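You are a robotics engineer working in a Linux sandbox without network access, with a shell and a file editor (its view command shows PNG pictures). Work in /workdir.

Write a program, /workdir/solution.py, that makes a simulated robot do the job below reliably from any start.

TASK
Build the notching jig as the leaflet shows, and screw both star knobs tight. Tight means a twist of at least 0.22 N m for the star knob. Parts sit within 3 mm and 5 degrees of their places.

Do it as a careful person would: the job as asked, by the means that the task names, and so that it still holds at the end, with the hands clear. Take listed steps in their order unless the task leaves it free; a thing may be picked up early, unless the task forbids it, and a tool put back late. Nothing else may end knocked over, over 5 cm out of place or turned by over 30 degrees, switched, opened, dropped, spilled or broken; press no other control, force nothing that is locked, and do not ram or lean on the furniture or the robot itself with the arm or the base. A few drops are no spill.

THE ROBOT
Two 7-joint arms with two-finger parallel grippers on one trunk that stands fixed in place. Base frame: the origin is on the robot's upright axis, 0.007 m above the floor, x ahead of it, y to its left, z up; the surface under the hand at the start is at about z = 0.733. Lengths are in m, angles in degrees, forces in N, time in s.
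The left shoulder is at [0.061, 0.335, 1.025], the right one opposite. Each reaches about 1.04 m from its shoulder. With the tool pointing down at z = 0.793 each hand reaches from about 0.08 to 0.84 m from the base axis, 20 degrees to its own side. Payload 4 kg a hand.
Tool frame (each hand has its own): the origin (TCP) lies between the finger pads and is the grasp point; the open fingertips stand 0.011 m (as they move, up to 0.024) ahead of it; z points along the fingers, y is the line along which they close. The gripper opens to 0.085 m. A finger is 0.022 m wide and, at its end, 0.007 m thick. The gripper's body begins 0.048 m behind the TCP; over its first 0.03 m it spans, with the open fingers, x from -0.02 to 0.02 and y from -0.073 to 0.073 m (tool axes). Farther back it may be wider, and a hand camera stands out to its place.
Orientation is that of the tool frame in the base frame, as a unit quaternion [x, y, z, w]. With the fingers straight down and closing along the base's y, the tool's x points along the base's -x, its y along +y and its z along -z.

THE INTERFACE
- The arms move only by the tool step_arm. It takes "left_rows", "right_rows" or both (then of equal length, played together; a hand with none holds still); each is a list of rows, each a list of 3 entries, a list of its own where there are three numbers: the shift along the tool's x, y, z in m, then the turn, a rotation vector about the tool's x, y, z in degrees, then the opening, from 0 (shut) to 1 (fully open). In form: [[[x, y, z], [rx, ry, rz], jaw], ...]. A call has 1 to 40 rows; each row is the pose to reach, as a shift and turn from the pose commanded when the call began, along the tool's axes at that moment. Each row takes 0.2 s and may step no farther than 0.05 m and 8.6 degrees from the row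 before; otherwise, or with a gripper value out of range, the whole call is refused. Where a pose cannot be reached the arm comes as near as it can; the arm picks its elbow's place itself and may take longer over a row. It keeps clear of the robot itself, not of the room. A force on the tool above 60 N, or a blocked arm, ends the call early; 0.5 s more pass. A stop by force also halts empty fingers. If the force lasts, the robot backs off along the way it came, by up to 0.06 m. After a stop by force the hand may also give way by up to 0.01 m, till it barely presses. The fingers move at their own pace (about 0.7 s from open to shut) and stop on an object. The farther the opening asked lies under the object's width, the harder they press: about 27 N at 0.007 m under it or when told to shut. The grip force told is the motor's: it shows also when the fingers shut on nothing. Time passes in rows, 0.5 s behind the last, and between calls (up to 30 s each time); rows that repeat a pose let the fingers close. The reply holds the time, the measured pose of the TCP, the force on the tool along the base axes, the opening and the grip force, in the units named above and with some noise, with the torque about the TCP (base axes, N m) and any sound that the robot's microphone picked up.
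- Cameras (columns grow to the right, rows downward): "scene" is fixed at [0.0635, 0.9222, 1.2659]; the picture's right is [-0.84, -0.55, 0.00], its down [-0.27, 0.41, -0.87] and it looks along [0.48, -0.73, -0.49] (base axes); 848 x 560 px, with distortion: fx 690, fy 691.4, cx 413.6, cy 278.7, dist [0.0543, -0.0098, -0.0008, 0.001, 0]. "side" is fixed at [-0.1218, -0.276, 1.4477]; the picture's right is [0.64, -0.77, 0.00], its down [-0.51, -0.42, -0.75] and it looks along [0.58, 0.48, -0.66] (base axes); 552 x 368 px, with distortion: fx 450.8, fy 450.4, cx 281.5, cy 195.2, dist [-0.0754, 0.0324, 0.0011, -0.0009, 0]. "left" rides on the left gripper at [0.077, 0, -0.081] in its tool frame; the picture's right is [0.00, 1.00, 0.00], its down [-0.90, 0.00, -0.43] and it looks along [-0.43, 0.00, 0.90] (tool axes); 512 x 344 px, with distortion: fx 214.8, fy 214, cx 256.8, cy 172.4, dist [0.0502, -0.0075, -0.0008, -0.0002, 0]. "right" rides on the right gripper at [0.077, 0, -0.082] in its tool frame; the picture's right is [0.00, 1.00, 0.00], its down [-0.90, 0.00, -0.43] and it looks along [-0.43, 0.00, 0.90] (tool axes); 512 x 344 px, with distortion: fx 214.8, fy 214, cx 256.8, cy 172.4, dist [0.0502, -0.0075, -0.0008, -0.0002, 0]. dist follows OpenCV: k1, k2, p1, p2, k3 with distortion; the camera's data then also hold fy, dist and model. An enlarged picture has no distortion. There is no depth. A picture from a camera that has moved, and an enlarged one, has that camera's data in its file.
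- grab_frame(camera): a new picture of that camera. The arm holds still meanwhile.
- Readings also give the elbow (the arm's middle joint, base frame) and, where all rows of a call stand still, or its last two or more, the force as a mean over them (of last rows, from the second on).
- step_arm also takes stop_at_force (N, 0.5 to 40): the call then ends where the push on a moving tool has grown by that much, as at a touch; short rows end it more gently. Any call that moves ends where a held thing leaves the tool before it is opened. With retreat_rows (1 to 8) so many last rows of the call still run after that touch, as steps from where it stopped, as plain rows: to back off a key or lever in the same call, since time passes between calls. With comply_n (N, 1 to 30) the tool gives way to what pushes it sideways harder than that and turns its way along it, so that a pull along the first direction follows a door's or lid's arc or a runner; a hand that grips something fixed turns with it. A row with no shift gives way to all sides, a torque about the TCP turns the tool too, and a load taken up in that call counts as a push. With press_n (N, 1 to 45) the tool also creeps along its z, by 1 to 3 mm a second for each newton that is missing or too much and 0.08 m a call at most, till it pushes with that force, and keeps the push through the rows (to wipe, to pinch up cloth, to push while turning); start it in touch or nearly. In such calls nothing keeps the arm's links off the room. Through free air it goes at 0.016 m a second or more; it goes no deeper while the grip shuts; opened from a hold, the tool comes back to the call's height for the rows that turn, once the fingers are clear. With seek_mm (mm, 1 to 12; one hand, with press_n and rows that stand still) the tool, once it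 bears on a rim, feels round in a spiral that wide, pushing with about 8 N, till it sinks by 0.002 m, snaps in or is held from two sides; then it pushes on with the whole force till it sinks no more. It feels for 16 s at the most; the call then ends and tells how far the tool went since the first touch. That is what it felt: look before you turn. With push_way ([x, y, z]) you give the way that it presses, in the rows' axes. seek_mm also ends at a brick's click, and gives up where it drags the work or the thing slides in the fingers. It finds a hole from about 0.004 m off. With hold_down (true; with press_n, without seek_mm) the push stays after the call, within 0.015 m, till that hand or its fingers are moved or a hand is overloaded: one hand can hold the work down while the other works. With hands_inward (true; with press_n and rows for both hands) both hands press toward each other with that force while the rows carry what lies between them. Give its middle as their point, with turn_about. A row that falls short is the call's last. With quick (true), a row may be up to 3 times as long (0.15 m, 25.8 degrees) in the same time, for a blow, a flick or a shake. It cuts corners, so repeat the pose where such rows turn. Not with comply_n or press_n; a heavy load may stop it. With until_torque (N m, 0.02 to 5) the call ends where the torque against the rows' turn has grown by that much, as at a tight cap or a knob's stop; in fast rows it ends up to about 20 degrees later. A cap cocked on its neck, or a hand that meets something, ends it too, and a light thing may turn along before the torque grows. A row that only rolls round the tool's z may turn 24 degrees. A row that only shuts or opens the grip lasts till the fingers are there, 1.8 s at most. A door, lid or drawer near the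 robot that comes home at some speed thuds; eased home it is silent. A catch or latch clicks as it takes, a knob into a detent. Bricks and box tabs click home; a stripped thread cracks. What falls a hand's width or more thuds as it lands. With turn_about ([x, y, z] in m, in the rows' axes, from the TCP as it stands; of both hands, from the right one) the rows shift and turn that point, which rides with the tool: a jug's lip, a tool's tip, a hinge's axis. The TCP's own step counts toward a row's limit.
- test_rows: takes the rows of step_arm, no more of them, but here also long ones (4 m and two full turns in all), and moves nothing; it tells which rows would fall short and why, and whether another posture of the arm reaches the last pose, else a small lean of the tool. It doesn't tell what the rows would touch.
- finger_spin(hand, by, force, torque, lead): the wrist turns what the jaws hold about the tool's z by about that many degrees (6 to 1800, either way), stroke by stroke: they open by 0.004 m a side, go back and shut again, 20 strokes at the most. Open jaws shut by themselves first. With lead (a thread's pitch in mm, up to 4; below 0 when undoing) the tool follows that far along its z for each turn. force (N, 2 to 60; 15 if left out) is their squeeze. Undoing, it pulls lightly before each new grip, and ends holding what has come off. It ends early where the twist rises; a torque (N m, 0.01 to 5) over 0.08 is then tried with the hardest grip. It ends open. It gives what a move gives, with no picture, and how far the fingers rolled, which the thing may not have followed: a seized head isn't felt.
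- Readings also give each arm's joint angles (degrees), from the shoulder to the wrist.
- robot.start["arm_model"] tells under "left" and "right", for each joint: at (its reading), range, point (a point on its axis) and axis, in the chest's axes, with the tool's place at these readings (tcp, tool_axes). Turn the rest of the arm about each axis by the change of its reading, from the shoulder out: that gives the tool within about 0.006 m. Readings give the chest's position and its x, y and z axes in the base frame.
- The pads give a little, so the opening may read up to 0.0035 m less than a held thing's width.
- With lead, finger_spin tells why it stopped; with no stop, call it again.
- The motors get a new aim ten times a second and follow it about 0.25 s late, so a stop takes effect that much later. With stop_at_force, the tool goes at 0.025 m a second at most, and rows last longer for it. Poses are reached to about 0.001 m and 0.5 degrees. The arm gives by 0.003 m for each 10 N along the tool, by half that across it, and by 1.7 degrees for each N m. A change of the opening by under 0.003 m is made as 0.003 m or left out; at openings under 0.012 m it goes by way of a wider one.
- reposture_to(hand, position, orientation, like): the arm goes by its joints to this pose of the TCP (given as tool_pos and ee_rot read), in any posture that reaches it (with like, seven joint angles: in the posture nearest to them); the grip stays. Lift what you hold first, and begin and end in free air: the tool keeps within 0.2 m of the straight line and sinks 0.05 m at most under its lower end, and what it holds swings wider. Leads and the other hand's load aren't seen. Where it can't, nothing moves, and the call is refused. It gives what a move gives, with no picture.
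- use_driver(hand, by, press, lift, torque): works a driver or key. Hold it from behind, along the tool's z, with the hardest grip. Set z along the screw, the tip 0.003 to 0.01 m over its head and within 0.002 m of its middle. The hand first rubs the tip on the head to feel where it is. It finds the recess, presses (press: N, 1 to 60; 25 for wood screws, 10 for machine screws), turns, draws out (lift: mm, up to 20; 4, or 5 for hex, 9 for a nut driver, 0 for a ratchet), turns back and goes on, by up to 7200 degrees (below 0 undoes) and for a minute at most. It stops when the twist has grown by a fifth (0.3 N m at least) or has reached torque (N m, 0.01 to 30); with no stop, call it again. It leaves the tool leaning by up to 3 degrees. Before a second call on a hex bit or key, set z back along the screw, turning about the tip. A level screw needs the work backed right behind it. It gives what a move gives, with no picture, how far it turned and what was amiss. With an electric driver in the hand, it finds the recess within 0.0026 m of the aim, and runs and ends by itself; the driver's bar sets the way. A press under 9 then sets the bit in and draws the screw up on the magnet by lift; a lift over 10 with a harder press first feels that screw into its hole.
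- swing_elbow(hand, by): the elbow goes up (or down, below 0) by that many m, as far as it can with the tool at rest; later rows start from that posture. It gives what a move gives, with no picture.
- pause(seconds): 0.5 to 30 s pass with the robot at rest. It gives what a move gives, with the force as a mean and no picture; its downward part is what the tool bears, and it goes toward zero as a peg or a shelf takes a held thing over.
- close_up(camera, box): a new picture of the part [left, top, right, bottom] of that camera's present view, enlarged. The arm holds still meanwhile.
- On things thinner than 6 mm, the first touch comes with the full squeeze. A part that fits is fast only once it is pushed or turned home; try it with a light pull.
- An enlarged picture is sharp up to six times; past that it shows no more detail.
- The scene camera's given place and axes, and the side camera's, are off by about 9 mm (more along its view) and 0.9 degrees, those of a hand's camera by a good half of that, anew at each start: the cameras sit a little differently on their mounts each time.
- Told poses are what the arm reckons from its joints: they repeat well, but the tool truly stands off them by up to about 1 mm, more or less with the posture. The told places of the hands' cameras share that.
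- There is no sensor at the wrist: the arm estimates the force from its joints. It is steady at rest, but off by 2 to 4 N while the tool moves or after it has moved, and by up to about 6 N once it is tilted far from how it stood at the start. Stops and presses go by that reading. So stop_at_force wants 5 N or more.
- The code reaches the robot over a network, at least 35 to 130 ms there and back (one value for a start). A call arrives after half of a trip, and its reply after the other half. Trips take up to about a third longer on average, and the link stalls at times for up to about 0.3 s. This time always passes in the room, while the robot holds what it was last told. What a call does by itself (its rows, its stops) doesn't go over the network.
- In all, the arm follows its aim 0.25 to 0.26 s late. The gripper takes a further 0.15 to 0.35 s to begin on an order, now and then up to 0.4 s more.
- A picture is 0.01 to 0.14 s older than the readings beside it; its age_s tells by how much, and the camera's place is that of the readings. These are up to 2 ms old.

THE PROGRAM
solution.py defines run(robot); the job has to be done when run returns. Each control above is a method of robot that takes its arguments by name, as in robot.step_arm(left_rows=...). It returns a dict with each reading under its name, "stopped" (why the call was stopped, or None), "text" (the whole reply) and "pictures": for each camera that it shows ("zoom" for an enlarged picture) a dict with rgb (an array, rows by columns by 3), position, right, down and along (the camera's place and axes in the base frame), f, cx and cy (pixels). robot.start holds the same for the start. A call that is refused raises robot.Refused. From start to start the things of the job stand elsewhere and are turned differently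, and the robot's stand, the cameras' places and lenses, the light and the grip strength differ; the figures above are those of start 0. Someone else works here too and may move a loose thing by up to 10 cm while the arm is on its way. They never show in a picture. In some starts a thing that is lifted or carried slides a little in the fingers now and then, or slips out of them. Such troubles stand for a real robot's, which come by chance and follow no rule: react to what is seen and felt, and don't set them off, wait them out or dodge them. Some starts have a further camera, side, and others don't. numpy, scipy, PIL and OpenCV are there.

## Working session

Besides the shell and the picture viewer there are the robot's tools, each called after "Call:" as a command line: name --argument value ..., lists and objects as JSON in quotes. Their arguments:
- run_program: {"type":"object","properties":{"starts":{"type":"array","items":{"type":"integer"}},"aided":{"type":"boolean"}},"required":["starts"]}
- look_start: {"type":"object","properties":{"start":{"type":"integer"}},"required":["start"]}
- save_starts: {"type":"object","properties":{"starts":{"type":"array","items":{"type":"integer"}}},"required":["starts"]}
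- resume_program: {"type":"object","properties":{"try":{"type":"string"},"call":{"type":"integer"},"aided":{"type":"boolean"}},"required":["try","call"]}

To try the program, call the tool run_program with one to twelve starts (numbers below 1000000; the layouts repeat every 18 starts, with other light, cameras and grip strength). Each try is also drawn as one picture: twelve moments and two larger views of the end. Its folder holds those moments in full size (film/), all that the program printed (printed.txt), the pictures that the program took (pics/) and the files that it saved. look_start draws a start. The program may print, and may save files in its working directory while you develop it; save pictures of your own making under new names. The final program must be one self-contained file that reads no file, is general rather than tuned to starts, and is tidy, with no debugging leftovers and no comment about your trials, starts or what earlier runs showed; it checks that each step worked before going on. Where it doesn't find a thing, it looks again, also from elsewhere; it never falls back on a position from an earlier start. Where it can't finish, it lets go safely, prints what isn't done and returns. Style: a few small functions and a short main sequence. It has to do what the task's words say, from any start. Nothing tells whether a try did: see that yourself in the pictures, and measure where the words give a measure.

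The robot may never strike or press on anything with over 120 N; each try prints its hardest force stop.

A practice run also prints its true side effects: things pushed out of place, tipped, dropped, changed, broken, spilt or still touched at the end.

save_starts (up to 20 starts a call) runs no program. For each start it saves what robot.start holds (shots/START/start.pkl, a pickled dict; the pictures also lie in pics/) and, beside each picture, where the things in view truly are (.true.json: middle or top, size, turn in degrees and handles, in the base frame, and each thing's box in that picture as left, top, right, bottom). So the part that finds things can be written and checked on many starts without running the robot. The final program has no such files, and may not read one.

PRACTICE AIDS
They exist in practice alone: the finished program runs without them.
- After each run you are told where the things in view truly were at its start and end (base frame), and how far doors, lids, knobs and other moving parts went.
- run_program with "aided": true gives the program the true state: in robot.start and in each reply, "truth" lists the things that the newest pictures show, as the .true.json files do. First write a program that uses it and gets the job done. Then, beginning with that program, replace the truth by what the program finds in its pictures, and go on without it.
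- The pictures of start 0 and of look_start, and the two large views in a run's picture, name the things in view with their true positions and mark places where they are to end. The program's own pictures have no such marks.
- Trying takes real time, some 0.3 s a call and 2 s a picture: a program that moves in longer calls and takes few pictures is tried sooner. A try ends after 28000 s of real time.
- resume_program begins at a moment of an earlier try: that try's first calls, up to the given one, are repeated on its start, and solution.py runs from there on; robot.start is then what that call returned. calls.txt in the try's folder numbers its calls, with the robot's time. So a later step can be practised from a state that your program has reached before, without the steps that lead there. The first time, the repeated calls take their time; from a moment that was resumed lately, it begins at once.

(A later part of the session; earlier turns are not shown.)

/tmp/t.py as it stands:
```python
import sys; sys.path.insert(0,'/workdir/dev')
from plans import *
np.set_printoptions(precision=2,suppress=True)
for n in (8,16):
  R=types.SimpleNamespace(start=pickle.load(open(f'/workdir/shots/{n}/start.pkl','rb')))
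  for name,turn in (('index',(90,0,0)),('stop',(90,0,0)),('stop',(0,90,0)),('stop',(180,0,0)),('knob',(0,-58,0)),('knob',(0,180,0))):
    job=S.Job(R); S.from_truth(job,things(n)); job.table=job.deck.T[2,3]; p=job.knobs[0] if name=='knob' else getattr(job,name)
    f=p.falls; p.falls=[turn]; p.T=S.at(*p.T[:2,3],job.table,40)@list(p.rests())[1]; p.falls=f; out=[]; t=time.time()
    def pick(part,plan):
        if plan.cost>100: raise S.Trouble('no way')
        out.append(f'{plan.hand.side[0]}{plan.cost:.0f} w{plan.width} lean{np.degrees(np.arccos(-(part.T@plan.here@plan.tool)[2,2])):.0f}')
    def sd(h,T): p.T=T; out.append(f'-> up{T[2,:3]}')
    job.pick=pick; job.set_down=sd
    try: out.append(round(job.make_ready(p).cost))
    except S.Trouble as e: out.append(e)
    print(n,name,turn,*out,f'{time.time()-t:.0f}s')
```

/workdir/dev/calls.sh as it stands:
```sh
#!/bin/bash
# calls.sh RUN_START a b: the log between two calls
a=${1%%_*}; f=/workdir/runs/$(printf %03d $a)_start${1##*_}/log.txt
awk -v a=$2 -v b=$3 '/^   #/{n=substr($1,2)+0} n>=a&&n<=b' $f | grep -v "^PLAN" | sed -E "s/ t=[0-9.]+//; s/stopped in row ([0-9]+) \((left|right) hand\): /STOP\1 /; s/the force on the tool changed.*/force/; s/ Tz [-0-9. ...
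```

```bash
cd /workdir && cp -r dev/src /tmp/src_036 && dev/build.sh log && wc -l solution.py && cat dev/build.sh && cat dev/tail_log.py
```

```text
1563 solution.py
#!/bin/bash
cd /workdir; cat dev/src/*.py > solution.py; for t in "$@"; do cat dev/tail_$t.py >> solution.py; done; python3 -m py_compile solution.py && rm -rf __pycache__

# ======== development tail: logging
import time as _time, pickle as _pickle
np.set_printoptions(precision=2, suppress=True, linewidth=200)
_LOG = open('log.txt', 'w')
def log(*a): print(*a, file=_LOG, flush=True)
class Spy:
    def __init__(s, robot):
        s._r = robot; s.start = robot.start; s.Refused = robot.Refused; s.n = 0; s.truth = {}; s.last = robot.start
        s.rec = open('rec.pkl', 'wb'); _pickle.dump(('start', {}, robot.start), s.rec)
    def __getattr__(s, name):
        def call(**kw):
            r = getattr(s._r, name)(**kw); s.n += 1; s.last = r
            _pickle.dump((name, kw, r), s.rec); s.rec.flush()
            for k in r:
                if 'sound' in k or 'heard' in k or 'microph' in k: log('  SOUND', k, r[k]); r[k] == 'thud' or print('SOUND', r[k], s.n)
            side = kw.get('hand') or ('left' if 'left_rows' in kw else 'right' if 'right_rows' in kw else None)
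            if side and 'time' in r:
                rows = kw.get(side + '_rows')
                extra = {k: v for k, v in kw.items() if not k.endswith('rows') and k not in ('hand', 'position', 'orientation', 'like', 'push_way')}
                other = {k: v for k, v in r.items() if not k.startswith(('left', 'right', 'chest', 'stopped')) and k not in ('text', 'time', 'truth', 'pictures', 'stopped')}
                log(f"   #{s.n} t={r['time']} {name[:4]} {side[0]}", (f"{len(rows)}r {np.array(rows[-1][0]) * 1000} {np.round(rows[-1][1], 1)}" if rows else ''), extra or '',
                    '->', np.array(r[side + '_tool_pos']) * 1000, 'F', r[side + '_force'], 'Tz', r[side + '_torque'][2], 'w', round(r[side + '_gripper_width'] * 1000, 1), r[side + '_grip_force'],
                    'q', np.round(r[side + '_joint angles']).astype(int).tolist(), (r['stopped'] or '')[:90], other or '')
            return r
        return call
_fit = fit
def fit(views, parts, free, reach, scene=()):
    b = {k: k.T for k in free}; t = _time.time()
    q = _fit(views, parts, free, reach, scene)
    import sys
    if sys._getframe(1).f_code.co_name == 'follow_slide' or (sys._getframe(1).f_code.co_name == 'tried' and reach > 2): return q
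    log('  fit', [p.name for p in parts], len(views), f'r{reach} q={q:.2f} {_time.time() - t:.1f}s', *[offset(b[k], k.T) for k in list(free)[:2]], '@', parts[0].T[:3, 3], round(bearing(parts[0].T[:, 0]), 2))
    return q
def _traced(name):
    f = getattr(Job, name)
    def g(self, *a, **k):
        if name != 'plan': log(name.upper(), [getattr(x, 'name', None) or x.side for x in a if isinstance(x, (Body, Hand))], 'call', getattr(self.robot, 'n', ''))
        try: r = f(self, *a, **k)
        except Trouble as e:
            if not hasattr(e, 'told'): e.told = 1; log('TROUBLE', e, self.robot.n); print('@', self.robot.n, end=' ')
            raise
        if name == 'plan' and r[0] < 100 and np.allclose(a[1], a[0].home): log('  plan', round(r[0], 2), r[1].side, offset(DOWN, r[2]), offset(r[2], r[3])[3].round())
        if name == 'plan_tightening': log('  plan', round(r[0], 2), r[1].side, r[6] is not None and (apply(inv(self.deck.T), r[6][:3, 3]), yaw_and_lean(r[6])))
        return r
    setattr(Job, name, g)
for _n in ('plan', 'pick', 'present', 'insert', 'check_seat', 'calibrate', 'screw', 'survey', 'relay', 'recover', 'mount', 'tighten', 'plan_tightening', 'start_thread', 'set_down', 'draw_near'):
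    if hasattr(Job, _n): _traced(_n)
_mh = Job.measure_load
def _measure_load(self, hand):
    part = hand.load; g = part.local; q = _mh(self, hand); log('  held', part.name, round(q, 2)); d = offset(g, part.local)
    if abs(d).max() > 1e-3: log('  SLID', part.name, d)
    if abs(d).max() > 2: print('SLID', part.name, round(abs(d).max()), end='; ')
    return q
Job.measure_load = _measure_load
_mt = Hand.mean_twist
def _mean_twist(self, about, step):
    v = _mt(self, about, step)
    if step > 0: self.felt = v
    else: log('  TWIST', round(self.felt - v, 2)); print('TW', round(self.felt - v, 2), end='; ')
    return v
Hand.mean_twist = _mean_twist
for _n in ('inspect', 'take_stock', 'pass_over', 'search', 'drag'): _traced(_n)
_tr = Job.tried
def _tried(self, part, views, guesses, reach=None):
    o = _tr(self, part, views, guesses, reach)
    if o and not reach and (len(o) > 4 or best_of(o)[0] < SURE or len(views) < 4):
        log('  tried', part.name, len(o), *[f'{q:.2f}{T[:3, 3].round()}{T[2, :3]}' for q, T in sorted(o, key=FIRST, reverse=True)[:2]])
    return o
Job.tried = _tried
_dp = Hand.dip
def _dip(self, *steps):
    v = _dp(self, *steps)
    if steps[0] == 1: self.free = v
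    else: p, m = v - self.free; log('  DIP', round(p, 1), round(m, 2)); print(f'{p / 2 + abs(m) / 0.225:.1f}', end=' ')
    return v
Hand.dip = _dip
_run = run
def run(robot):
    _run(Spy(robot))
```

Call:
run_program --starts '[36,37,40,43,44,45,46,47,49,52,57,59]'

```text
start 36: the program ran to its end; ended at 639 s after 325 calls; force stops 0; side effects: none; picture: runs/037_start36/film.png
truly, at the start (base frame, m): jig deck middle [0.354, 0.213, 0.785], turned 75.0 degrees; low bridge middle [0.515, 0.539, 0.767], turned -180.0 degrees; dark index block middle [0.508, 0.151, 0.757], turned -172.0 degrees; notched fence middle [0.496, 0.426, 0.779], turned 6.0 degrees; stop block middle [0.562, 0.303, 0.772], turned -140.0 degrees; washer middle [0.553, -0.045, 0.774], turned -109.0 degrees; washer middle [0.535, -0.096, 0.774], turned -109.0 degrees; star knob middle [0.372, -0.166, 0.761], turned -116.0 degrees; star knob middle [0.555, 0.103, 0.761], turned -34.0 degrees; washer holder middle [0.536, -0.094, 0.763], turned -109.0 degrees; dark wedge middle [0.394, 0.671, 0.792], turned -96.0 degrees; dark wedge middle [0.4, 0.731, 0.792], turned -96.0 degrees; wedge holder middle [0.397, 0.701, 0.763], turned -96.0 degrees; leaflet middle [0.778, 0.223, 0.881], turned -92.0 degrees
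truly, at the end (base frame, m): jig deck middle [0.35, 0.228, 0.785], turned 79.0 degrees; low bridge middle [0.515, 0.539, 0.767], turned -180.0 degrees; dark index block middle [0.313, 0.288, 0.771], turned 78.0 degrees; notched fence middle [0.294, 0.239, 0.799], turned 79.0 degrees; stop block middle [0.562, 0.303, 0.772], turned -140.0 degrees; washer middle [0.268, 0.116, 0.812], turned -62.0 degrees; washer middle [0.339, 0.354, 0.78], turned -93.0 degrees; star knob middle [0.372, -0.166, 0.761], turned -116.0 degrees; star knob middle [0.555, 0.103, 0.761], turned -34.0 degrees; dark wedge middle [0.394, 0.671, 0.792], turned -96.0 degrees; dark wedge middle [0.4, 0.731, 0.792], turned -96.0 degrees; wedge holder middle [0.397, 0.701, 0.763], turned -96.0 degrees
SLID index block 2; 1.5 3.2 1.9 -0.3 SLID washer 4; @ 218 Trouble: the deck is not where it was expected
@ 252 Trouble: there is no way to handle the washer
@ 270 Trouble: there is no way to handle the washer
@ 288 Trouble: there is no way to handle the washer
@ 306 Trouble: there is no way to handle the washer
@ 324 Trouble: there is no way to handle the washer
Stopped at the washer: it did not work in 6 attempts. Not done: washer, star knob, star knob, stop block, bridge

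start 37: the program ran to its end; ended at 1136 s after 567 calls; force stops 0; side effects: none; picture: runs/037_start37/film.png
truly, at the start (base frame, m): jig deck middle [0.45, 0.132, 0.767], turned -179.0 degrees; low bridge middle [0.5, 0.368, 0.75], turned -11.0 degrees; dark index block middle [0.343, -0.231, 0.74], turned 113.0 degrees; notched fence middle [0.45, 0.288, 0.762], turned -9.0 degrees; stop block middle [0.541, 0.001, 0.755], turned 167.0 degrees; washer middle [0.637, -0.132, 0.756], turned -121.0 degrees; washer middle [0.609, -0.178, 0.756], turned -121.0 degrees; star knob middle [0.342, -0.078, 0.743], turned 60.0 degrees; star knob middle [0.468, -0.044, 0.743], turned -131.0 degrees; washer holder middle [0.61, -0.176, 0.745], turned -121.0 degrees; leaflet middle [0.828, 0.007, 0.863], turned -99.0 degrees
truly, at the end (base frame, m): jig deck middle [0.453, 0.13, 0.767], turned -176.0 degrees; low bridge middle [0.448, 0.2, 0.77], turned 4.0 degrees; dark index block middle [0.405, 0.078, 0.754], turned 4.0 degrees; notched fence middle [0.458, 0.073, 0.782], turned -176.0 degrees; stop block middle [0.525, 0.078, 0.779], turned 94.0 degrees; washer middle [0.333, 0.063, 0.794], turned -132.0 degrees; washer middle [0.582, 0.082, 0.794], turned -130.0 degrees; star knob middle [0.581, 0.082, 0.808], turned -174.0 degrees; star knob middle [0.334, 0.063, 0.808], turned -28.0 degrees; dark wedge middle [0.399, 0.551, 0.775], turned -91.0 degrees; dark wedge middle [0.4, 0.611, 0.775], turned -91.0 degrees; wedge holder middle [0.4, 0.581, 0.746], turned -91.0 degrees
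SLID fence 2; -0.7 SLID fence 3; 1.4 TW 0.66; TW 0.45; 1.4 3.8 4.6 0.8 The jig is built and both star knobs are tight.

start 40: the program ran to its end; ended at 1025 s after 543 calls; force stops 0; side effects: none; picture: runs/037_start40/film.png
truly, at the start (base frame, m): jig deck middle [0.475, 0.055, 0.774], turned -90.0 degrees; low bridge middle [0.607, 0.413, 0.757], turned 175.0 degrees; dark index block middle [0.424, -0.177, 0.747], turned -87.0 degrees; notched fence middle [0.506, 0.258, 0.769], turned 179.0 degrees; stop block middle [0.333, -0.029, 0.762], turned -69.0 degrees; washer middle [0.507, -0.187, 0.763], turned -92.0 degrees; washer middle [0.505, -0.241, 0.763], turned -92.0 degrees; star knob middle [0.336, -0.239, 0.75], turned -128.0 degrees; star knob middle [0.619, -0.332, 0.75], turned 76.0 degrees; washer holder middle [0.505, -0.239, 0.752], turned -92.0 degrees; leaflet middle [0.775, -0.057, 0.871], turned -74.0 degrees
truly, at the end (base frame, m): jig deck middle [0.478, 0.055, 0.774], turned -91.0 degrees; low bridge middle [0.408, 0.057, 0.777], turned 89.0 degrees; dark index block middle [0.525, 0.002, 0.761], turned -91.0 degrees; notched fence middle [0.536, 0.054, 0.789], turned -91.0 degrees; stop block middle [0.538, 0.122, 0.786], turned -1.0 degrees; washer middle [0.534, -0.071, 0.801], turned -20.0 degrees; washer middle [0.538, 0.179, 0.801], turned -77.0 degrees; star knob middle [0.535, -0.071, 0.815], turned -11.0 degrees; star knob middle [0.537, 0.178, 0.815], turned -153.0 degrees; dark wedge middle [0.38, 0.515, 0.782], turned -90.0 degrees; dark wedge middle [0.38, 0.575, 0.782], turned -90.0 degrees; wedge holder middle [0.38, 0.545, 0.753], turned -90.0 degrees; washer holder middle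 [0.505, -0.239, 0.752], turned -92.0 degrees
0.6 TW 0.46; TW 0.38; 0.5 The jig is built and both star knobs are tight.

start 43: the program ran to its end; ended at 1162 s after 574 calls; force stops 0; side effects: none; picture: runs/037_start43/film.png
truly, at the start (base frame, m): jig deck middle [0.389, 0.217, 0.784], turned 180.0 degrees; low bridge middle [0.383, 0.526, 0.766], turned -160.0 degrees; dark index block middle [0.343, -0.044, 0.756], turned -169.0 degrees; notched fence middle [0.433, 0.363, 0.778], turned 10.0 degrees; stop block middle [0.317, -0.163, 0.771], turned -123.0 degrees; washer middle [0.563, 0.028, 0.773], turned -113.0 degrees; washer middle [0.543, -0.021, 0.773], turned -113.0 degrees; star knob middle [0.288, -0.03, 0.76], turned -163.0 degrees; star knob middle [0.409, 0.031, 0.76], turned -88.0 degrees; washer holder middle [0.543, -0.02, 0.762], turned -113.0 degrees; leaflet middle [0.767, 0.123, 0.88], turned -86.0 degrees
truly, at the end (base frame, m): jig deck middle [0.386, 0.221, 0.784], turned 180.0 degrees; low bridge middle [0.387, 0.291, 0.786], turned 180.0 degrees; dark index block middle [0.334, 0.173, 0.77], turned 180.0 degrees; notched fence middle [0.386, 0.163, 0.798], turned 180.0 degrees; stop block middle [0.454, 0.163, 0.795], turned -90.0 degrees; washer middle [0.511, 0.162, 0.811], turned -86.0 degrees; washer middle [0.261, 0.164, 0.811], turned -168.0 degrees; star knob middle [0.512, 0.161, 0.825], turned -34.0 degrees; star knob middle [0.262, 0.165, 0.825], turned 38.0 degrees; dark wedge middle [0.328, 0.656, 0.791], turned -91.0 degrees; dark wedge middle [0.328, 0.716, 0.791], turned -91.0 degrees; wedge holder middle [0.328, 0.686, 0.762], turned -91.0 degrees
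@ 89 Trouble: the fence slipped out of the fingers
0.4 TW 0.6; TW 0.59; SLID stop block 2; 0.3 The jig is built and both star knobs are tight.

start 44: the program ran to its end; ended at 1080 s after 558 calls; force stops 0; side effects: none; picture: runs/037_start44/film.png
truly, at the start (base frame, m): jig deck middle [0.425, 0.105, 0.768], turned -174.0 degrees; low bridge middle [0.502, 0.452, 0.751], turned -12.0 degrees; dark index block middle [0.375, -0.027, 0.741], turned 69.0 degrees; notched fence middle [0.485, 0.278, 0.763], turned -9.0 degrees; stop block middle [0.393, -0.237, 0.756], turned 125.0 degrees; washer middle [0.511, -0.084, 0.757], turned -53.0 degrees; washer middle [0.544, -0.127, 0.757], turned -53.0 degrees; star knob middle [0.393, -0.126, 0.744], turned 143.0 degrees; star knob middle [0.556, -0.255, 0.744], turned -62.0 degrees; leaflet middle [0.828, 0.201, 0.865], turned -85.0 degrees; washer holder middle [0.543, -0.126, 0.746], turned -53.0 degrees
truly, at the end (base frame, m): jig deck middle [0.423, 0.101, 0.768], turned -175.0 degrees; low bridge middle [0.417, 0.171, 0.771], turned 5.0 degrees; dark index block middle [0.375, 0.049, 0.755], turned 5.0 degrees; notched fence middle [0.428, 0.043, 0.783], turned -175.0 degrees; stop block middle [0.496, 0.049, 0.78], turned -85.0 degrees; washer middle [0.303, 0.033, 0.795], turned -44.0 degrees; washer middle [0.553, 0.054, 0.795], turned -43.0 degrees; star knob middle [0.302, 0.033, 0.809], turned -165.0 degrees; star knob middle [0.554, 0.055, 0.809], turned 37.0 degrees; dark wedge middle [0.326, 0.582, 0.776], turned -84.0 degrees; dark wedge middle [0.32, 0.641, 0.776], turned -84.0 degrees; wedge holder middle [0.323, 0.611, 0.747], turned -84.0 degrees
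0.1 @ 181 Trouble: the star knob is not where it was expected
TW 0.64; TW 0.4; 1.0 The jig is built and both star knobs are tight.

start 45: the program ran to its end; ended at 1084 s after 562 calls; force stops 0; side effects: none; picture: runs/037_start45/film.png
truly, at the start (base frame, m): jig deck middle [0.404, 0.029, 0.77], turned 4.0 degrees; low bridge middle [0.472, 0.373, 0.752], turned 4.0 degrees; dark index block middle [0.305, -0.291, 0.742], turned -33.0 degrees; notched fence middle [0.464, 0.23, 0.764], turned 16.0 degrees; stop block middle [0.345, -0.132, 0.757], turned -93.0 degrees; washer middle [0.536, -0.123, 0.759], turned -96.0 degrees; washer middle [0.53, -0.177, 0.759], turned -96.0 degrees; star knob middle [0.567, -0.307, 0.746], turned -97.0 degrees; star knob middle [0.359, -0.232, 0.746], turned -55.0 degrees; washer holder middle [0.53, -0.175, 0.748], turned -96.0 degrees; leaflet middle [0.743, -0.018, 0.866], turned -95.0 degrees
truly, at the end (base frame, m): jig deck middle [0.406, 0.029, 0.77], turned 3.0 degrees; low bridge middle [0.41, -0.041, 0.772], turned 3.0 degrees; dark index block middle [0.456, 0.079, 0.756], turned 3.0 degrees; notched fence middle [0.404, 0.087, 0.784], turned 3.0 degrees; stop block middle [0.336, 0.083, 0.781], turned -86.0 degrees; washer middle [0.528, 0.094, 0.797], turned -48.0 degrees; washer middle [0.278, 0.08, 0.797], turned -109.0 degrees; star knob middle [0.278, 0.081, 0.811], turned 83.0 degrees; star knob middle [0.528, 0.095, 0.811], turned 82.0 degrees; dark wedge middle [0.36, 0.559, 0.777], turned -92.0 degrees; dark wedge middle [0.362, 0.619, 0.777], turned -92.0 degrees; wedge holder middle [0.361, 0.589, 0.748], turned -92.0 degrees
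SLID fence 4; -0.1 SLID star knob 5; TW 0.5; @ 318 Trouble: the star knob is not where it was expected
TW 0.49; SLID stop block 4; 0.2 The jig is built and both star knobs are tight.

start 46: the program ran to its end; ended at 1185 s after 594 calls; force stops 0; side effects: none; picture: runs/037_start46/film.png
truly, at the start (base frame, m): jig deck middle [0.48, 0.294, 0.769], turned -83.0 degrees; low bridge middle [0.513, 0.583, 0.751], turned 29.0 degrees; dark index block middle [0.414, 0.078, 0.741], turned 92.0 degrees; notched fence middle [0.325, 0.393, 0.763], turned -85.0 degrees; stop block middle [0.64, 0.253, 0.756], turned 131.0 degrees; washer middle [0.592, 0.079, 0.758], turned -79.0 degrees; washer middle [0.603, 0.026, 0.758], turned -79.0 degrees; star knob middle [0.49, -0.088, 0.745], turned -155.0 degrees; star knob middle [0.653, 0.189, 0.745], turned 21.0 degrees; washer holder middle [0.602, 0.028, 0.747], turned -79.0 degrees; leaflet middle [0.81, 0.302, 0.865], turned -84.0 degrees
truly, at the end (base frame, m): jig deck middle [0.452, 0.262, 0.769], turned -84.0 degrees; low bridge middle [0.382, 0.255, 0.771], turned -84.0 degrees; dark index block middle [0.505, 0.216, 0.755], turned 96.0 degrees; notched fence middle [0.509, 0.268, 0.783], turned -84.0 degrees; stop block middle [0.502, 0.335, 0.78], turned 6.0 degrees; washer middle [0.522, 0.144, 0.796], turned -129.0 degrees; washer middle [0.496, 0.393, 0.796], turned 48.0 degrees; star knob middle [0.498, 0.392, 0.81], turned -5.0 degrees; star knob middle [0.521, 0.145, 0.81], turned 138.0 degrees; dark wedge middle [0.332, 0.74, 0.776], turned -83.0 degrees; dark wedge middle [0.325, 0.799, 0.776], turned -83.0 degrees; wedge holder middle [0.328, 0.77, 0.747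], turned -83.0 degrees
@ 102 Trouble: the fence slipped out of the fingers
SLID fence 5; 1.0 TW 0.41; TW 0.48; 0.4 The jig is built and both star knobs are tight.

start 47: the program ran to its end; ended at 1036 s after 530 calls; force stops 0; side effects: none; picture: runs/037_start47/film.png
truly, at the start (base frame, m): jig deck middle [0.408, 0.181, 0.779], turned 94.0 degrees; low bridge middle [0.37, 0.462, 0.761], turned -176.0 degrees; dark index block middle [0.368, -0.059, 0.751], turned 9.0 degrees; notched fence middle [0.353, 0.363, 0.773], turned 7.0 degrees; stop block middle [0.566, 0.273, 0.766], turned -142.0 degrees; washer middle [0.55, -0.052, 0.768], turned -92.0 degrees; washer middle [0.549, -0.106, 0.768], turned -92.0 degrees; star knob middle [0.425, -0.067, 0.755], turned 72.0 degrees; star knob middle [0.292, 0.003, 0.755], turned -163.0 degrees; washer holder middle [0.549, -0.104, 0.757], turned -92.0 degrees; leaflet middle [0.735, 0.142, 0.875], turned -84.0 degrees; dark wedge middle [0.281, 0.622, 0.786], turned -85.0 degrees
truly, at the end (base frame, m): jig deck middle [0.411, 0.184, 0.779], turned 95.0 degrees; low bridge middle [0.48, 0.19, 0.781], turned 95.0 degrees; dark index block middle [0.358, 0.232, 0.765], turned -85.0 degrees; notched fence middle [0.353, 0.179, 0.793], turned 95.0 degrees; stop block middle [0.358, 0.111, 0.79], turned -176.0 degrees; washer middle [0.342, 0.304, 0.806], turned -141.0 degrees; washer middle [0.363, 0.055, 0.806], turned -132.0 degrees; star knob middle [0.362, 0.055, 0.82], turned 171.0 degrees; star knob middle [0.344, 0.305, 0.82], turned 26.0 degrees; dark wedge middle [0.281, 0.622, 0.786], turned -85.0 degrees; dark wedge middle [0.276, 0.681, 0.786], turned -85.0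 degrees; wedge holder middle [0.278, 0.652, 0.757], turned -85.0 degrees
0.5 TW 0.5; SLID star knob 4; TW 0.44; -0.4 The jig is built and both star knobs are tight.

start 49: the program ran to its end; ended at 1052 s after 546 calls; force stops 0; side effects: none; picture: runs/037_start49/film.png
truly, at the start (base frame, m): jig deck middle [0.472, 0.043, 0.784], turned -92.0 degrees; low bridge middle [0.532, 0.363, 0.766], turned -2.0 degrees; dark index block middle [0.616, 0.002, 0.756], turned 89.0 degrees; notched fence middle [0.437, 0.265, 0.778], turned 168.0 degrees; stop block middle [0.341, -0.104, 0.771], turned 28.0 degrees; washer middle [0.498, -0.206, 0.773], turned -89.0 degrees; washer middle [0.499, -0.26, 0.773], turned -89.0 degrees; star knob middle [0.324, 0.139, 0.76], turned -61.0 degrees; star knob middle [0.412, -0.224, 0.76], turned -108.0 degrees; washer holder middle [0.499, -0.258, 0.762], turned -89.0 degrees; leaflet middle [0.795, 0.026, 0.88], turned -87.0 degrees; dark wedge middle [0.395, 0.506, 0.791], turned -92.0 degrees
truly, at the end (base frame, m): jig deck middle [0.476, 0.046, 0.784], turned -92.0 degrees; low bridge middle [0.406, 0.048, 0.786], turned -92.0 degrees; dark index block middle [0.522, -0.008, 0.77], turned 88.0 degrees; notched fence middle [0.534, 0.044, 0.798], turned -92.0 degrees; stop block middle [0.536, 0.112, 0.795], turned -2.0 degrees; washer middle [0.529, -0.081, 0.811], turned -17.0 degrees; washer middle [0.538, 0.168, 0.811], turned -23.0 degrees; star knob middle [0.53, -0.082, 0.825], turned -19.0 degrees; star knob middle [0.539, 0.168, 0.825], turned -19.0 degrees; dark wedge middle [0.395, 0.506, 0.791], turned -92.0 degrees; dark wedge middle [0.397, 0.566, 0.791], turned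 -92.0 degrees; wedge holder middle [0.396, 0.536, 0.762], turned -92.0 degrees; washer holder middle [0.499, -0.258, 0.762], turned -89.0 degrees
0.9 TW 0.69; SLID star knob 3; TW 0.54; @ 454 Trouble: the stop block is not where it was expected
SLID stop block 15; SLID bridge 5; 0.4 The jig is built and both star knobs are tight.

start 52: the program ran to its end; ended at 1297 s after 668 calls; force stops 0; side effects: none; picture: runs/037_start52/film.png
truly, at the start (base frame, m): jig deck middle [0.656, 0.198, 0.779], turned 9.0 degrees; low bridge middle [0.873, 0.397, 0.762], turned -41.0 degrees; dark index block middle [0.398, -0.135, 0.752], turned 69.0 degrees; notched fence middle [0.776, 0.377, 0.774], turned -42.0 degrees; stop block middle [0.432, -0.071, 0.767], turned 168.0 degrees; washer middle [0.635, -0.092, 0.768], turned -127.0 degrees; washer middle [0.603, -0.135, 0.768], turned -127.0 degrees; star knob middle [0.502, 0.016, 0.755], turned 39.0 degrees; star knob middle [0.377, -0.015, 0.755], turned 76.0 degrees; washer holder middle [0.604, -0.134, 0.757], turned -127.0 degrees; leaflet middle [0.85, -0.095, 0.875], turned -127.0 degrees
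truly, at the end (base frame, m): jig deck middle [0.618, 0.2, 0.779], turned 9.0 degrees; low bridge middle [0.629, 0.131, 0.782], turned 9.0 degrees; dark index block middle [0.662, 0.255, 0.766], turned 9.0 degrees; notched fence middle [0.609, 0.258, 0.794], turned 8.0 degrees; stop block middle [0.542, 0.248, 0.791], turned 99.0 degrees; washer middle [0.733, 0.276, 0.806], turned -80.0 degrees; washer middle [0.486, 0.239, 0.806], turned -78.0 degrees; star knob middle [0.485, 0.239, 0.82], turned 155.0 degrees; star knob middle [0.732, 0.275, 0.82], turned -133.0 degrees
SLID fence 27; -0.5 SLID star knob 2; TW 0.68; TW 0.68; @ 500 Trouble: the stop block slipped out of the fingers
@ 531 Trouble: the stop block was not found
SLID stop block 4; 0.6 The jig is built and both star knobs are tight.

start 57: the program ran to its end; ended at 1108 s after 553 calls; force stops 0; side effects: none; picture: runs/037_start57/film.png
truly, at the start (base frame, m): jig deck middle [0.581, 0.142, 0.786], turned -174.0 degrees; low bridge middle [0.612, 0.507, 0.769], turned -178.0 degrees; dark index block middle [0.492, 0.006, 0.759], turned 26.0 degrees; notched fence middle [0.782, 0.202, 0.781], turned -90.0 degrees; stop block middle [0.709, -0.047, 0.774], turned -82.0 degrees; washer middle [0.623, -0.115, 0.775], turned -85.0 degrees; washer middle [0.627, -0.169, 0.775], turned -85.0 degrees; star knob middle [0.473, -0.169, 0.762], turned -115.0 degrees; star knob middle [0.771, -0.121, 0.762], turned -45.0 degrees; washer holder middle [0.627, -0.167, 0.764], turned -85.0 degrees
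truly, at the end (base frame, m): jig deck middle [0.553, 0.109, 0.786], turned -175.0 degrees; low bridge middle [0.548, 0.178, 0.789], turned -175.0 degrees; dark index block middle [0.505, 0.057, 0.773], turned 5.0 degrees; notched fence middle [0.558, 0.05, 0.801], turned -175.0 degrees; stop block middle [0.625, 0.056, 0.798], turned -85.0 degrees; washer middle [0.682, 0.061, 0.813], turned -47.0 degrees; washer middle [0.433, 0.041, 0.813], turned -88.0 degrees; star knob middle [0.435, 0.04, 0.827], turned -25.0 degrees; star knob middle [0.684, 0.062, 0.827], turned 48.0 degrees; dark wedge middle [0.52, 0.612, 0.794], turned -90.0 degrees; dark wedge middle [0.52, 0.672, 0.794], turned -90.0 degrees; wedge holder middle [0.52, 0.642, 0.765], turned -90.0 degrees
1.0 TW 0.45; TW 0.52; 0.3 The jig is built and both star knobs are tight.

start 59: the program ran to its end; ended at 1188 s after 630 calls; force stops 0; side effects: none; picture: runs/037_start59/film.png
truly, at the start (base frame, m): jig deck middle [0.673, 0.183, 0.786], turned -105.0 degrees; low bridge middle [0.618, 0.527, 0.768], turned -162.0 degrees; dark index block middle [0.537, -0.044, 0.758], turned 24.0 degrees; notched fence middle [0.669, 0.392, 0.78], turned 3.0 degrees; stop block middle [0.564, -0.223, 0.773], turned -139.0 degrees; washer middle [0.774, -0.047, 0.775], turned -97.0 degrees; washer middle [0.767, -0.1, 0.775], turned -97.0 degrees; star knob middle [0.48, 0.261, 0.762], turned -19.0 degrees; star knob middle [0.549, -0.137, 0.762], turned -81.0 degrees; washer holder middle [0.768, -0.098, 0.764], turned -97.0 degrees
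truly, at the end (base frame, m): jig deck middle [0.595, 0.152, 0.786], turned -106.0 degrees; low bridge middle [0.528, 0.171, 0.788], turned 74.0 degrees; dark index block middle [0.628, 0.089, 0.772], turned 74.0 degrees; notched fence middle [0.65, 0.135, 0.8], turned -106.0 degrees; stop block middle [0.669, 0.201, 0.797], turned -16.0 degrees; washer middle [0.617, 0.016, 0.813], turned -55.0 degrees; washer middle [0.684, 0.256, 0.813], turned -21.0 degrees; star knob middle [0.686, 0.257, 0.827], turned 41.0 degrees; star knob middle [0.618, 0.017, 0.827], turned 43.0 degrees; dark wedge middle [0.506, 0.63, 0.793], turned -84.0 degrees; dark wedge middle [0.5, 0.69, 0.793], turned -84.0 degrees; wedge holder middle [0.503, 0.66, 0.764], turned -84.0 degrees
1.5 1.9 0.4 TW 0.48; @ 364 Trouble: the star knob is not where it was expected
TW 0.39; -0.3 The jig is built and both star knobs are tight.
```

```bash
cd /workdir; dev/calls.sh 037_start36 185 256 | cut -c1-230
```

```text
awk: fatal: cannot open file `/workdir/runs/031_startstart36/log.txt' for reading: No such file or directory
```

View /workdir/runs/037_start36/film.png

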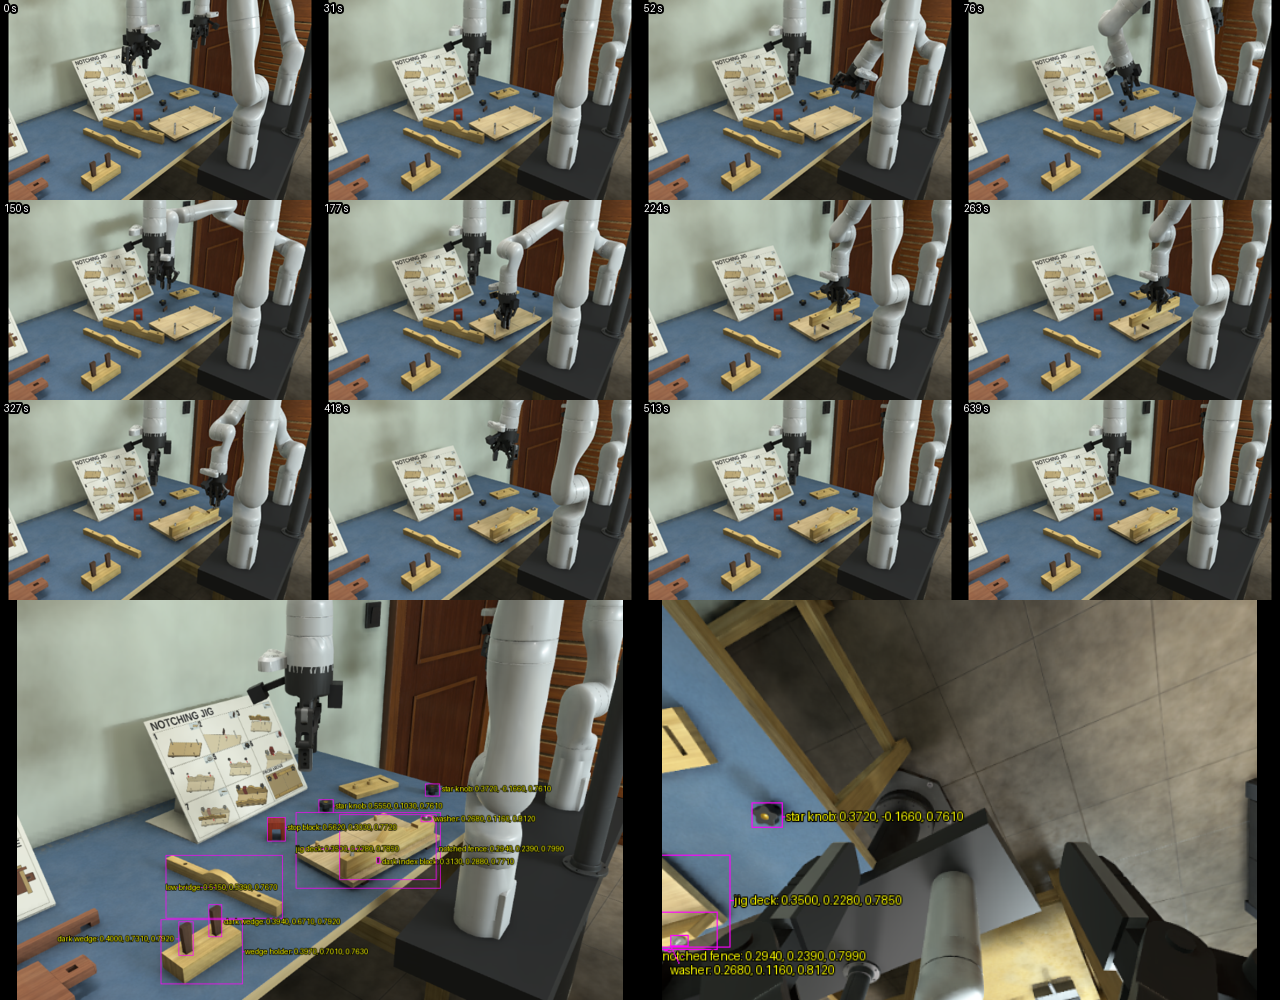

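```bash
cd /workdir && cat dev/calls.sh; awk '/#19[0-9] /{p=1} /#222 /{p=0} p' runs/037_start36/log.txt | cut -c1-250
```

```text
#!/bin/bash
# calls.sh RUN_START a b: the log between two calls
a=${1%%_*}; f=/workdir/runs/$(printf %03d $a)_start${1##*_}/log.txt
awk -v a=$2 -v b=$3 '/^   #/{n=substr($1,2)+0} n>=a&&n<=b' $f | grep -v "^PLAN" | sed -E "s/ t=[0-9.]+//; s/stopped in row ([0-9]+) \((left|right) hand\): /STOP\1 /; s/the force on the tool changed.*/force/; s/ Tz [-0-9.]+//; s/ +/ /g; s/\[ /[/g; s/ \]/]/g; s/ 0\.[0-9]s / /; s/'//g" | cut -c1-${4:-190}
   #190 t=354.1 step l 8r [124.9  117.83  49.53] [-0.   0.  21.6]  -> [534.1 -95.  879.1] F [-0.4, 1.1, -0.5] Tz -0.03 w 36.5 0.1 q [32, 55, -25, 53, 21, 75, -3]  
  fit ['washer'] 1 r4 q=0.90 0.0s [ 0.47  1.52  0.04 -0.   -0.01  7.14] @ [533.95 -95.89 772.51] 137.89
   #192 t=355.7 step l 5r [ 0.11  0.51 67.64] [ 0.1 -0.1 -7.2]  -> [533.6 -95.9 812.1] F [-0.7, -1.8, 0.2] Tz 0.02 w 36.5 0.0 q [32, 59, -24, 58, 22, 67, -12]  
  fit ['washer'] 1 r2 q=0.94 0.0s [ 0.06  0.15  0.1   0.   -0.02  0.18] @ [533.79 -95.96 772.61] 138.06
   #194 t=358.0 step l 8r [-0.05  0.03 18.2 ] [ 0.  0. -0.] {'stop_at_force': 8} -> [534.1 -96.3 793.5] F [0.2, -1.3, -0.3] Tz 0.1 w 36.5 0.1 q [32, 60, -23, 58, 22, 65, -12]  
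   #195 t=359.7 step l 3r [0. 0. 0.] [-0.  0.  0.]  -> [534.1 -96.4 793.6] F [0.1, -1.3, -0.1] Tz 0.1 w 23.5 25.9 q [32, 60, -23, 58, 22, 65, -12]  
  fit ['washer'] 1 r2 q=0.97 0.0s [-0.24  0.17 -0.05  0.    0.01  0.14] @ [533.86 -96.25 772.56] 138.0
   #197 t=362.8 step l 12r [  0.21  -0.16 -83.82] [0. 0. 0.]  -> [534.6 -96.4 877.1] F [-0.7, -1.1, -0.6] Tz -0.01 w 23.5 25.9 q [33, 55, -24, 53, 20, 75, -10]  
PRESENT ['left', 'washer'] call 197
   #198 t=366.8 step l 16r [-424.25 -181.51   -0.19] [   0.3   -0.2 -110.4]  -> [341.1 323.7 878.1] F [-0.5, -1.5, 0.0] Tz 0.08 w 22.7 16.6 q [4, 12, 3, 130, -1, 38, -68]  
   #199 t=367.9 step l 3r [ 19.89 -20.88   0.13] [ 0.   0.  -6.9]  -> [329.3 349.  878. ] F [0.2, -0.5, -0.3] Tz 0.05 w 23.2 16.1 q [1, 11, 6, 132, -1, 38, -69]  
  held washer 0.41
  SLID washer [ 0.64 -0.06  4.   -0.   -0.   -0.  ]
  fit ['deck'] 2 r6 q=0.93 0.1s [-0.23  0.04 -0.02  0.01  0.01  0.1 ] @ [353.85 212.96 748.12] 75.49
   #203 t=370.1 step l 4r [-0.16  0.22 34.71] [-0.4  0.  -0.5]  -> [329.1 349.6 842.9] F [-0.7, -2.3, 0.6] Tz 0.15 w 22.7 16.3 q [0, 16, 6, 135, -3, 28, -68]  
  held washer 0.61
  fit ['deck'] 2 r2 q=0.95 0.1s [ 0.19 -0.19 -0.03  0.01  0.02  0.07] @ [354.08 213.09 748.09] 75.56
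   #207 t=372.0 step l 3r [-0.74  0.03 -0.13] [ 0.3 -0.1  0.4]  -> [329.  348.5 843.4] F [-0.4, -2.1, -0.1] Tz 0.08 w 22.7 16.0 q [1, 16, 6, 135, -3, 28, -68]  
   #208 t=373.2 step l 3r [0.54 0.09 0.1 ] [0.2 0.  0. ]  -> [329.8 349.1 843.2] F [-1.0, -1.2, 0.3] Tz 0.02 w 22.7 16.3 q [1, 17, 6, 134, -2, 30, -68]  
   #209 t=374.3 step l 3r [ 0.07 -0.29 -0.02] [-0.2  0.  -0.1]  -> [329.9 349.5 843.4] F [-0.2, -0.8, 0.3] Tz 0.06 w 22.7 15.9 q [1, 16, 6, 135, -3, 29, -68]  
   #210 t=375.5 step l 3r [-0.18 -0.28  0.09] [ 0.   0.  -0.1]  -> [329.1 348.8 843.4] F [0.3, -0.2, 0.5] Tz 0.01 w 22.7 15.7 q [1, 16, 6, 135, -3, 29, -68]  
   #211 t=376.6 step l 3r [0.35 0.07 0.09] [ 0.   0.  -0.1]  -> [329.1 348.8 843.3] F [0.3, -0.2, 0.5] Tz 0.02 w 22.7 16.4 q [1, 16, 6, 135, -3, 29, -68]  
   #212 t=377.8 step l 3r [0.35 0.07 0.03] [ 0.   0.  -0.1]  -> [329.8 349.4 843.1] F [0.4, -0.2, 0.2] Tz -0.03 w 22.7 16.0 q [1, 16, 6, 135, -3, 29, -68]  
INSERT ['left', 'washer'] call 212
   #213 t=379.2 step l 7r [-0.02  0.02  7.69] [0. 0. 0.] {'stop_at_force': 8} -> [329.6 350.  842.3] F [0.6, -0.8, 1.5] Tz 0.01 w 22.7 16.3 q [0, 16, 6, 135, -3, 28, -68] stopped in row 4 (left hand): the force on the tool changed by as much as was a
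   #214 t=396.2 step l 6r [-0. -0.  0.] [-0.  0.  0.] {'press_n': 7, 'seek_mm': 2} -> [331.3 350.3 837.1] F [-1.6, -4.9, 6.7] Tz -0.05 w 15.5 18.9 q [1, 18, 7, 135, -3, 28, -68]  {'the left tool went since the first touch': [0.0017, 0.0, -0.005]}
   #215 t=398.2 step l 3r [ 0. -0.  0.] [-0.  0.  0.]  -> [331.5 350.  837.6] F [2.4, -2.2, 1.3] Tz -0.08 w 27.2 0.2 q [1, 18, 7, 135, -3, 28, -68]  
   #216 t=400.5 step l 9r [  0.23  -0.43 -40.  ] [ 0.  0. -0.]  -> [333.1 351.2 875.2] F [-1.3, -1.8, -1.5] Tz -0.07 w 25.5 0.1 q [3, 12, 8, 132, -2, 37, -70]  
CHECK_SEAT ['left', 'washer'] call 216
  fit ['deck'] 2 r4 q=0.19 0.0s [ 1.99  2.65 -0.   -0.    0.    0.46] @ [352.01 215.68 748.09] 76.02
TROUBLE the deck is not where it was expected 218
RECOVER [] call 218
   #219 t=402.3 step l 3r [0. 0. 0.] [ 0.  0. -0.]  -> [333.  351.2 875.1] F [-1.3, -1.8, -1.5] Tz -0.07 w 35.5 0.1 q [3, 12, 8, 132, -2, 37, -70]  
   #220 t=404.6 step l 9r [  0.43  -0.17 -40.  ] [-0.  0.  0.]  -> [333.2 351.4 915. ] F [0.5, -1.8, -0.4] Tz -0.03 w 35.5 0.0 q [3, 6, 8, 128, 0, 46, -71]  
   #221 t=406.0 step l 4r [ 0.01 -0.   -1.  ] [-0.  0.  0.]  -> [333.3 351.4 916. ] F [0.6, -1.7, 0.1] Tz -0.05 w 35.5 0.1 q [3, 6, 8, 128, 0, 46, -71]  
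```

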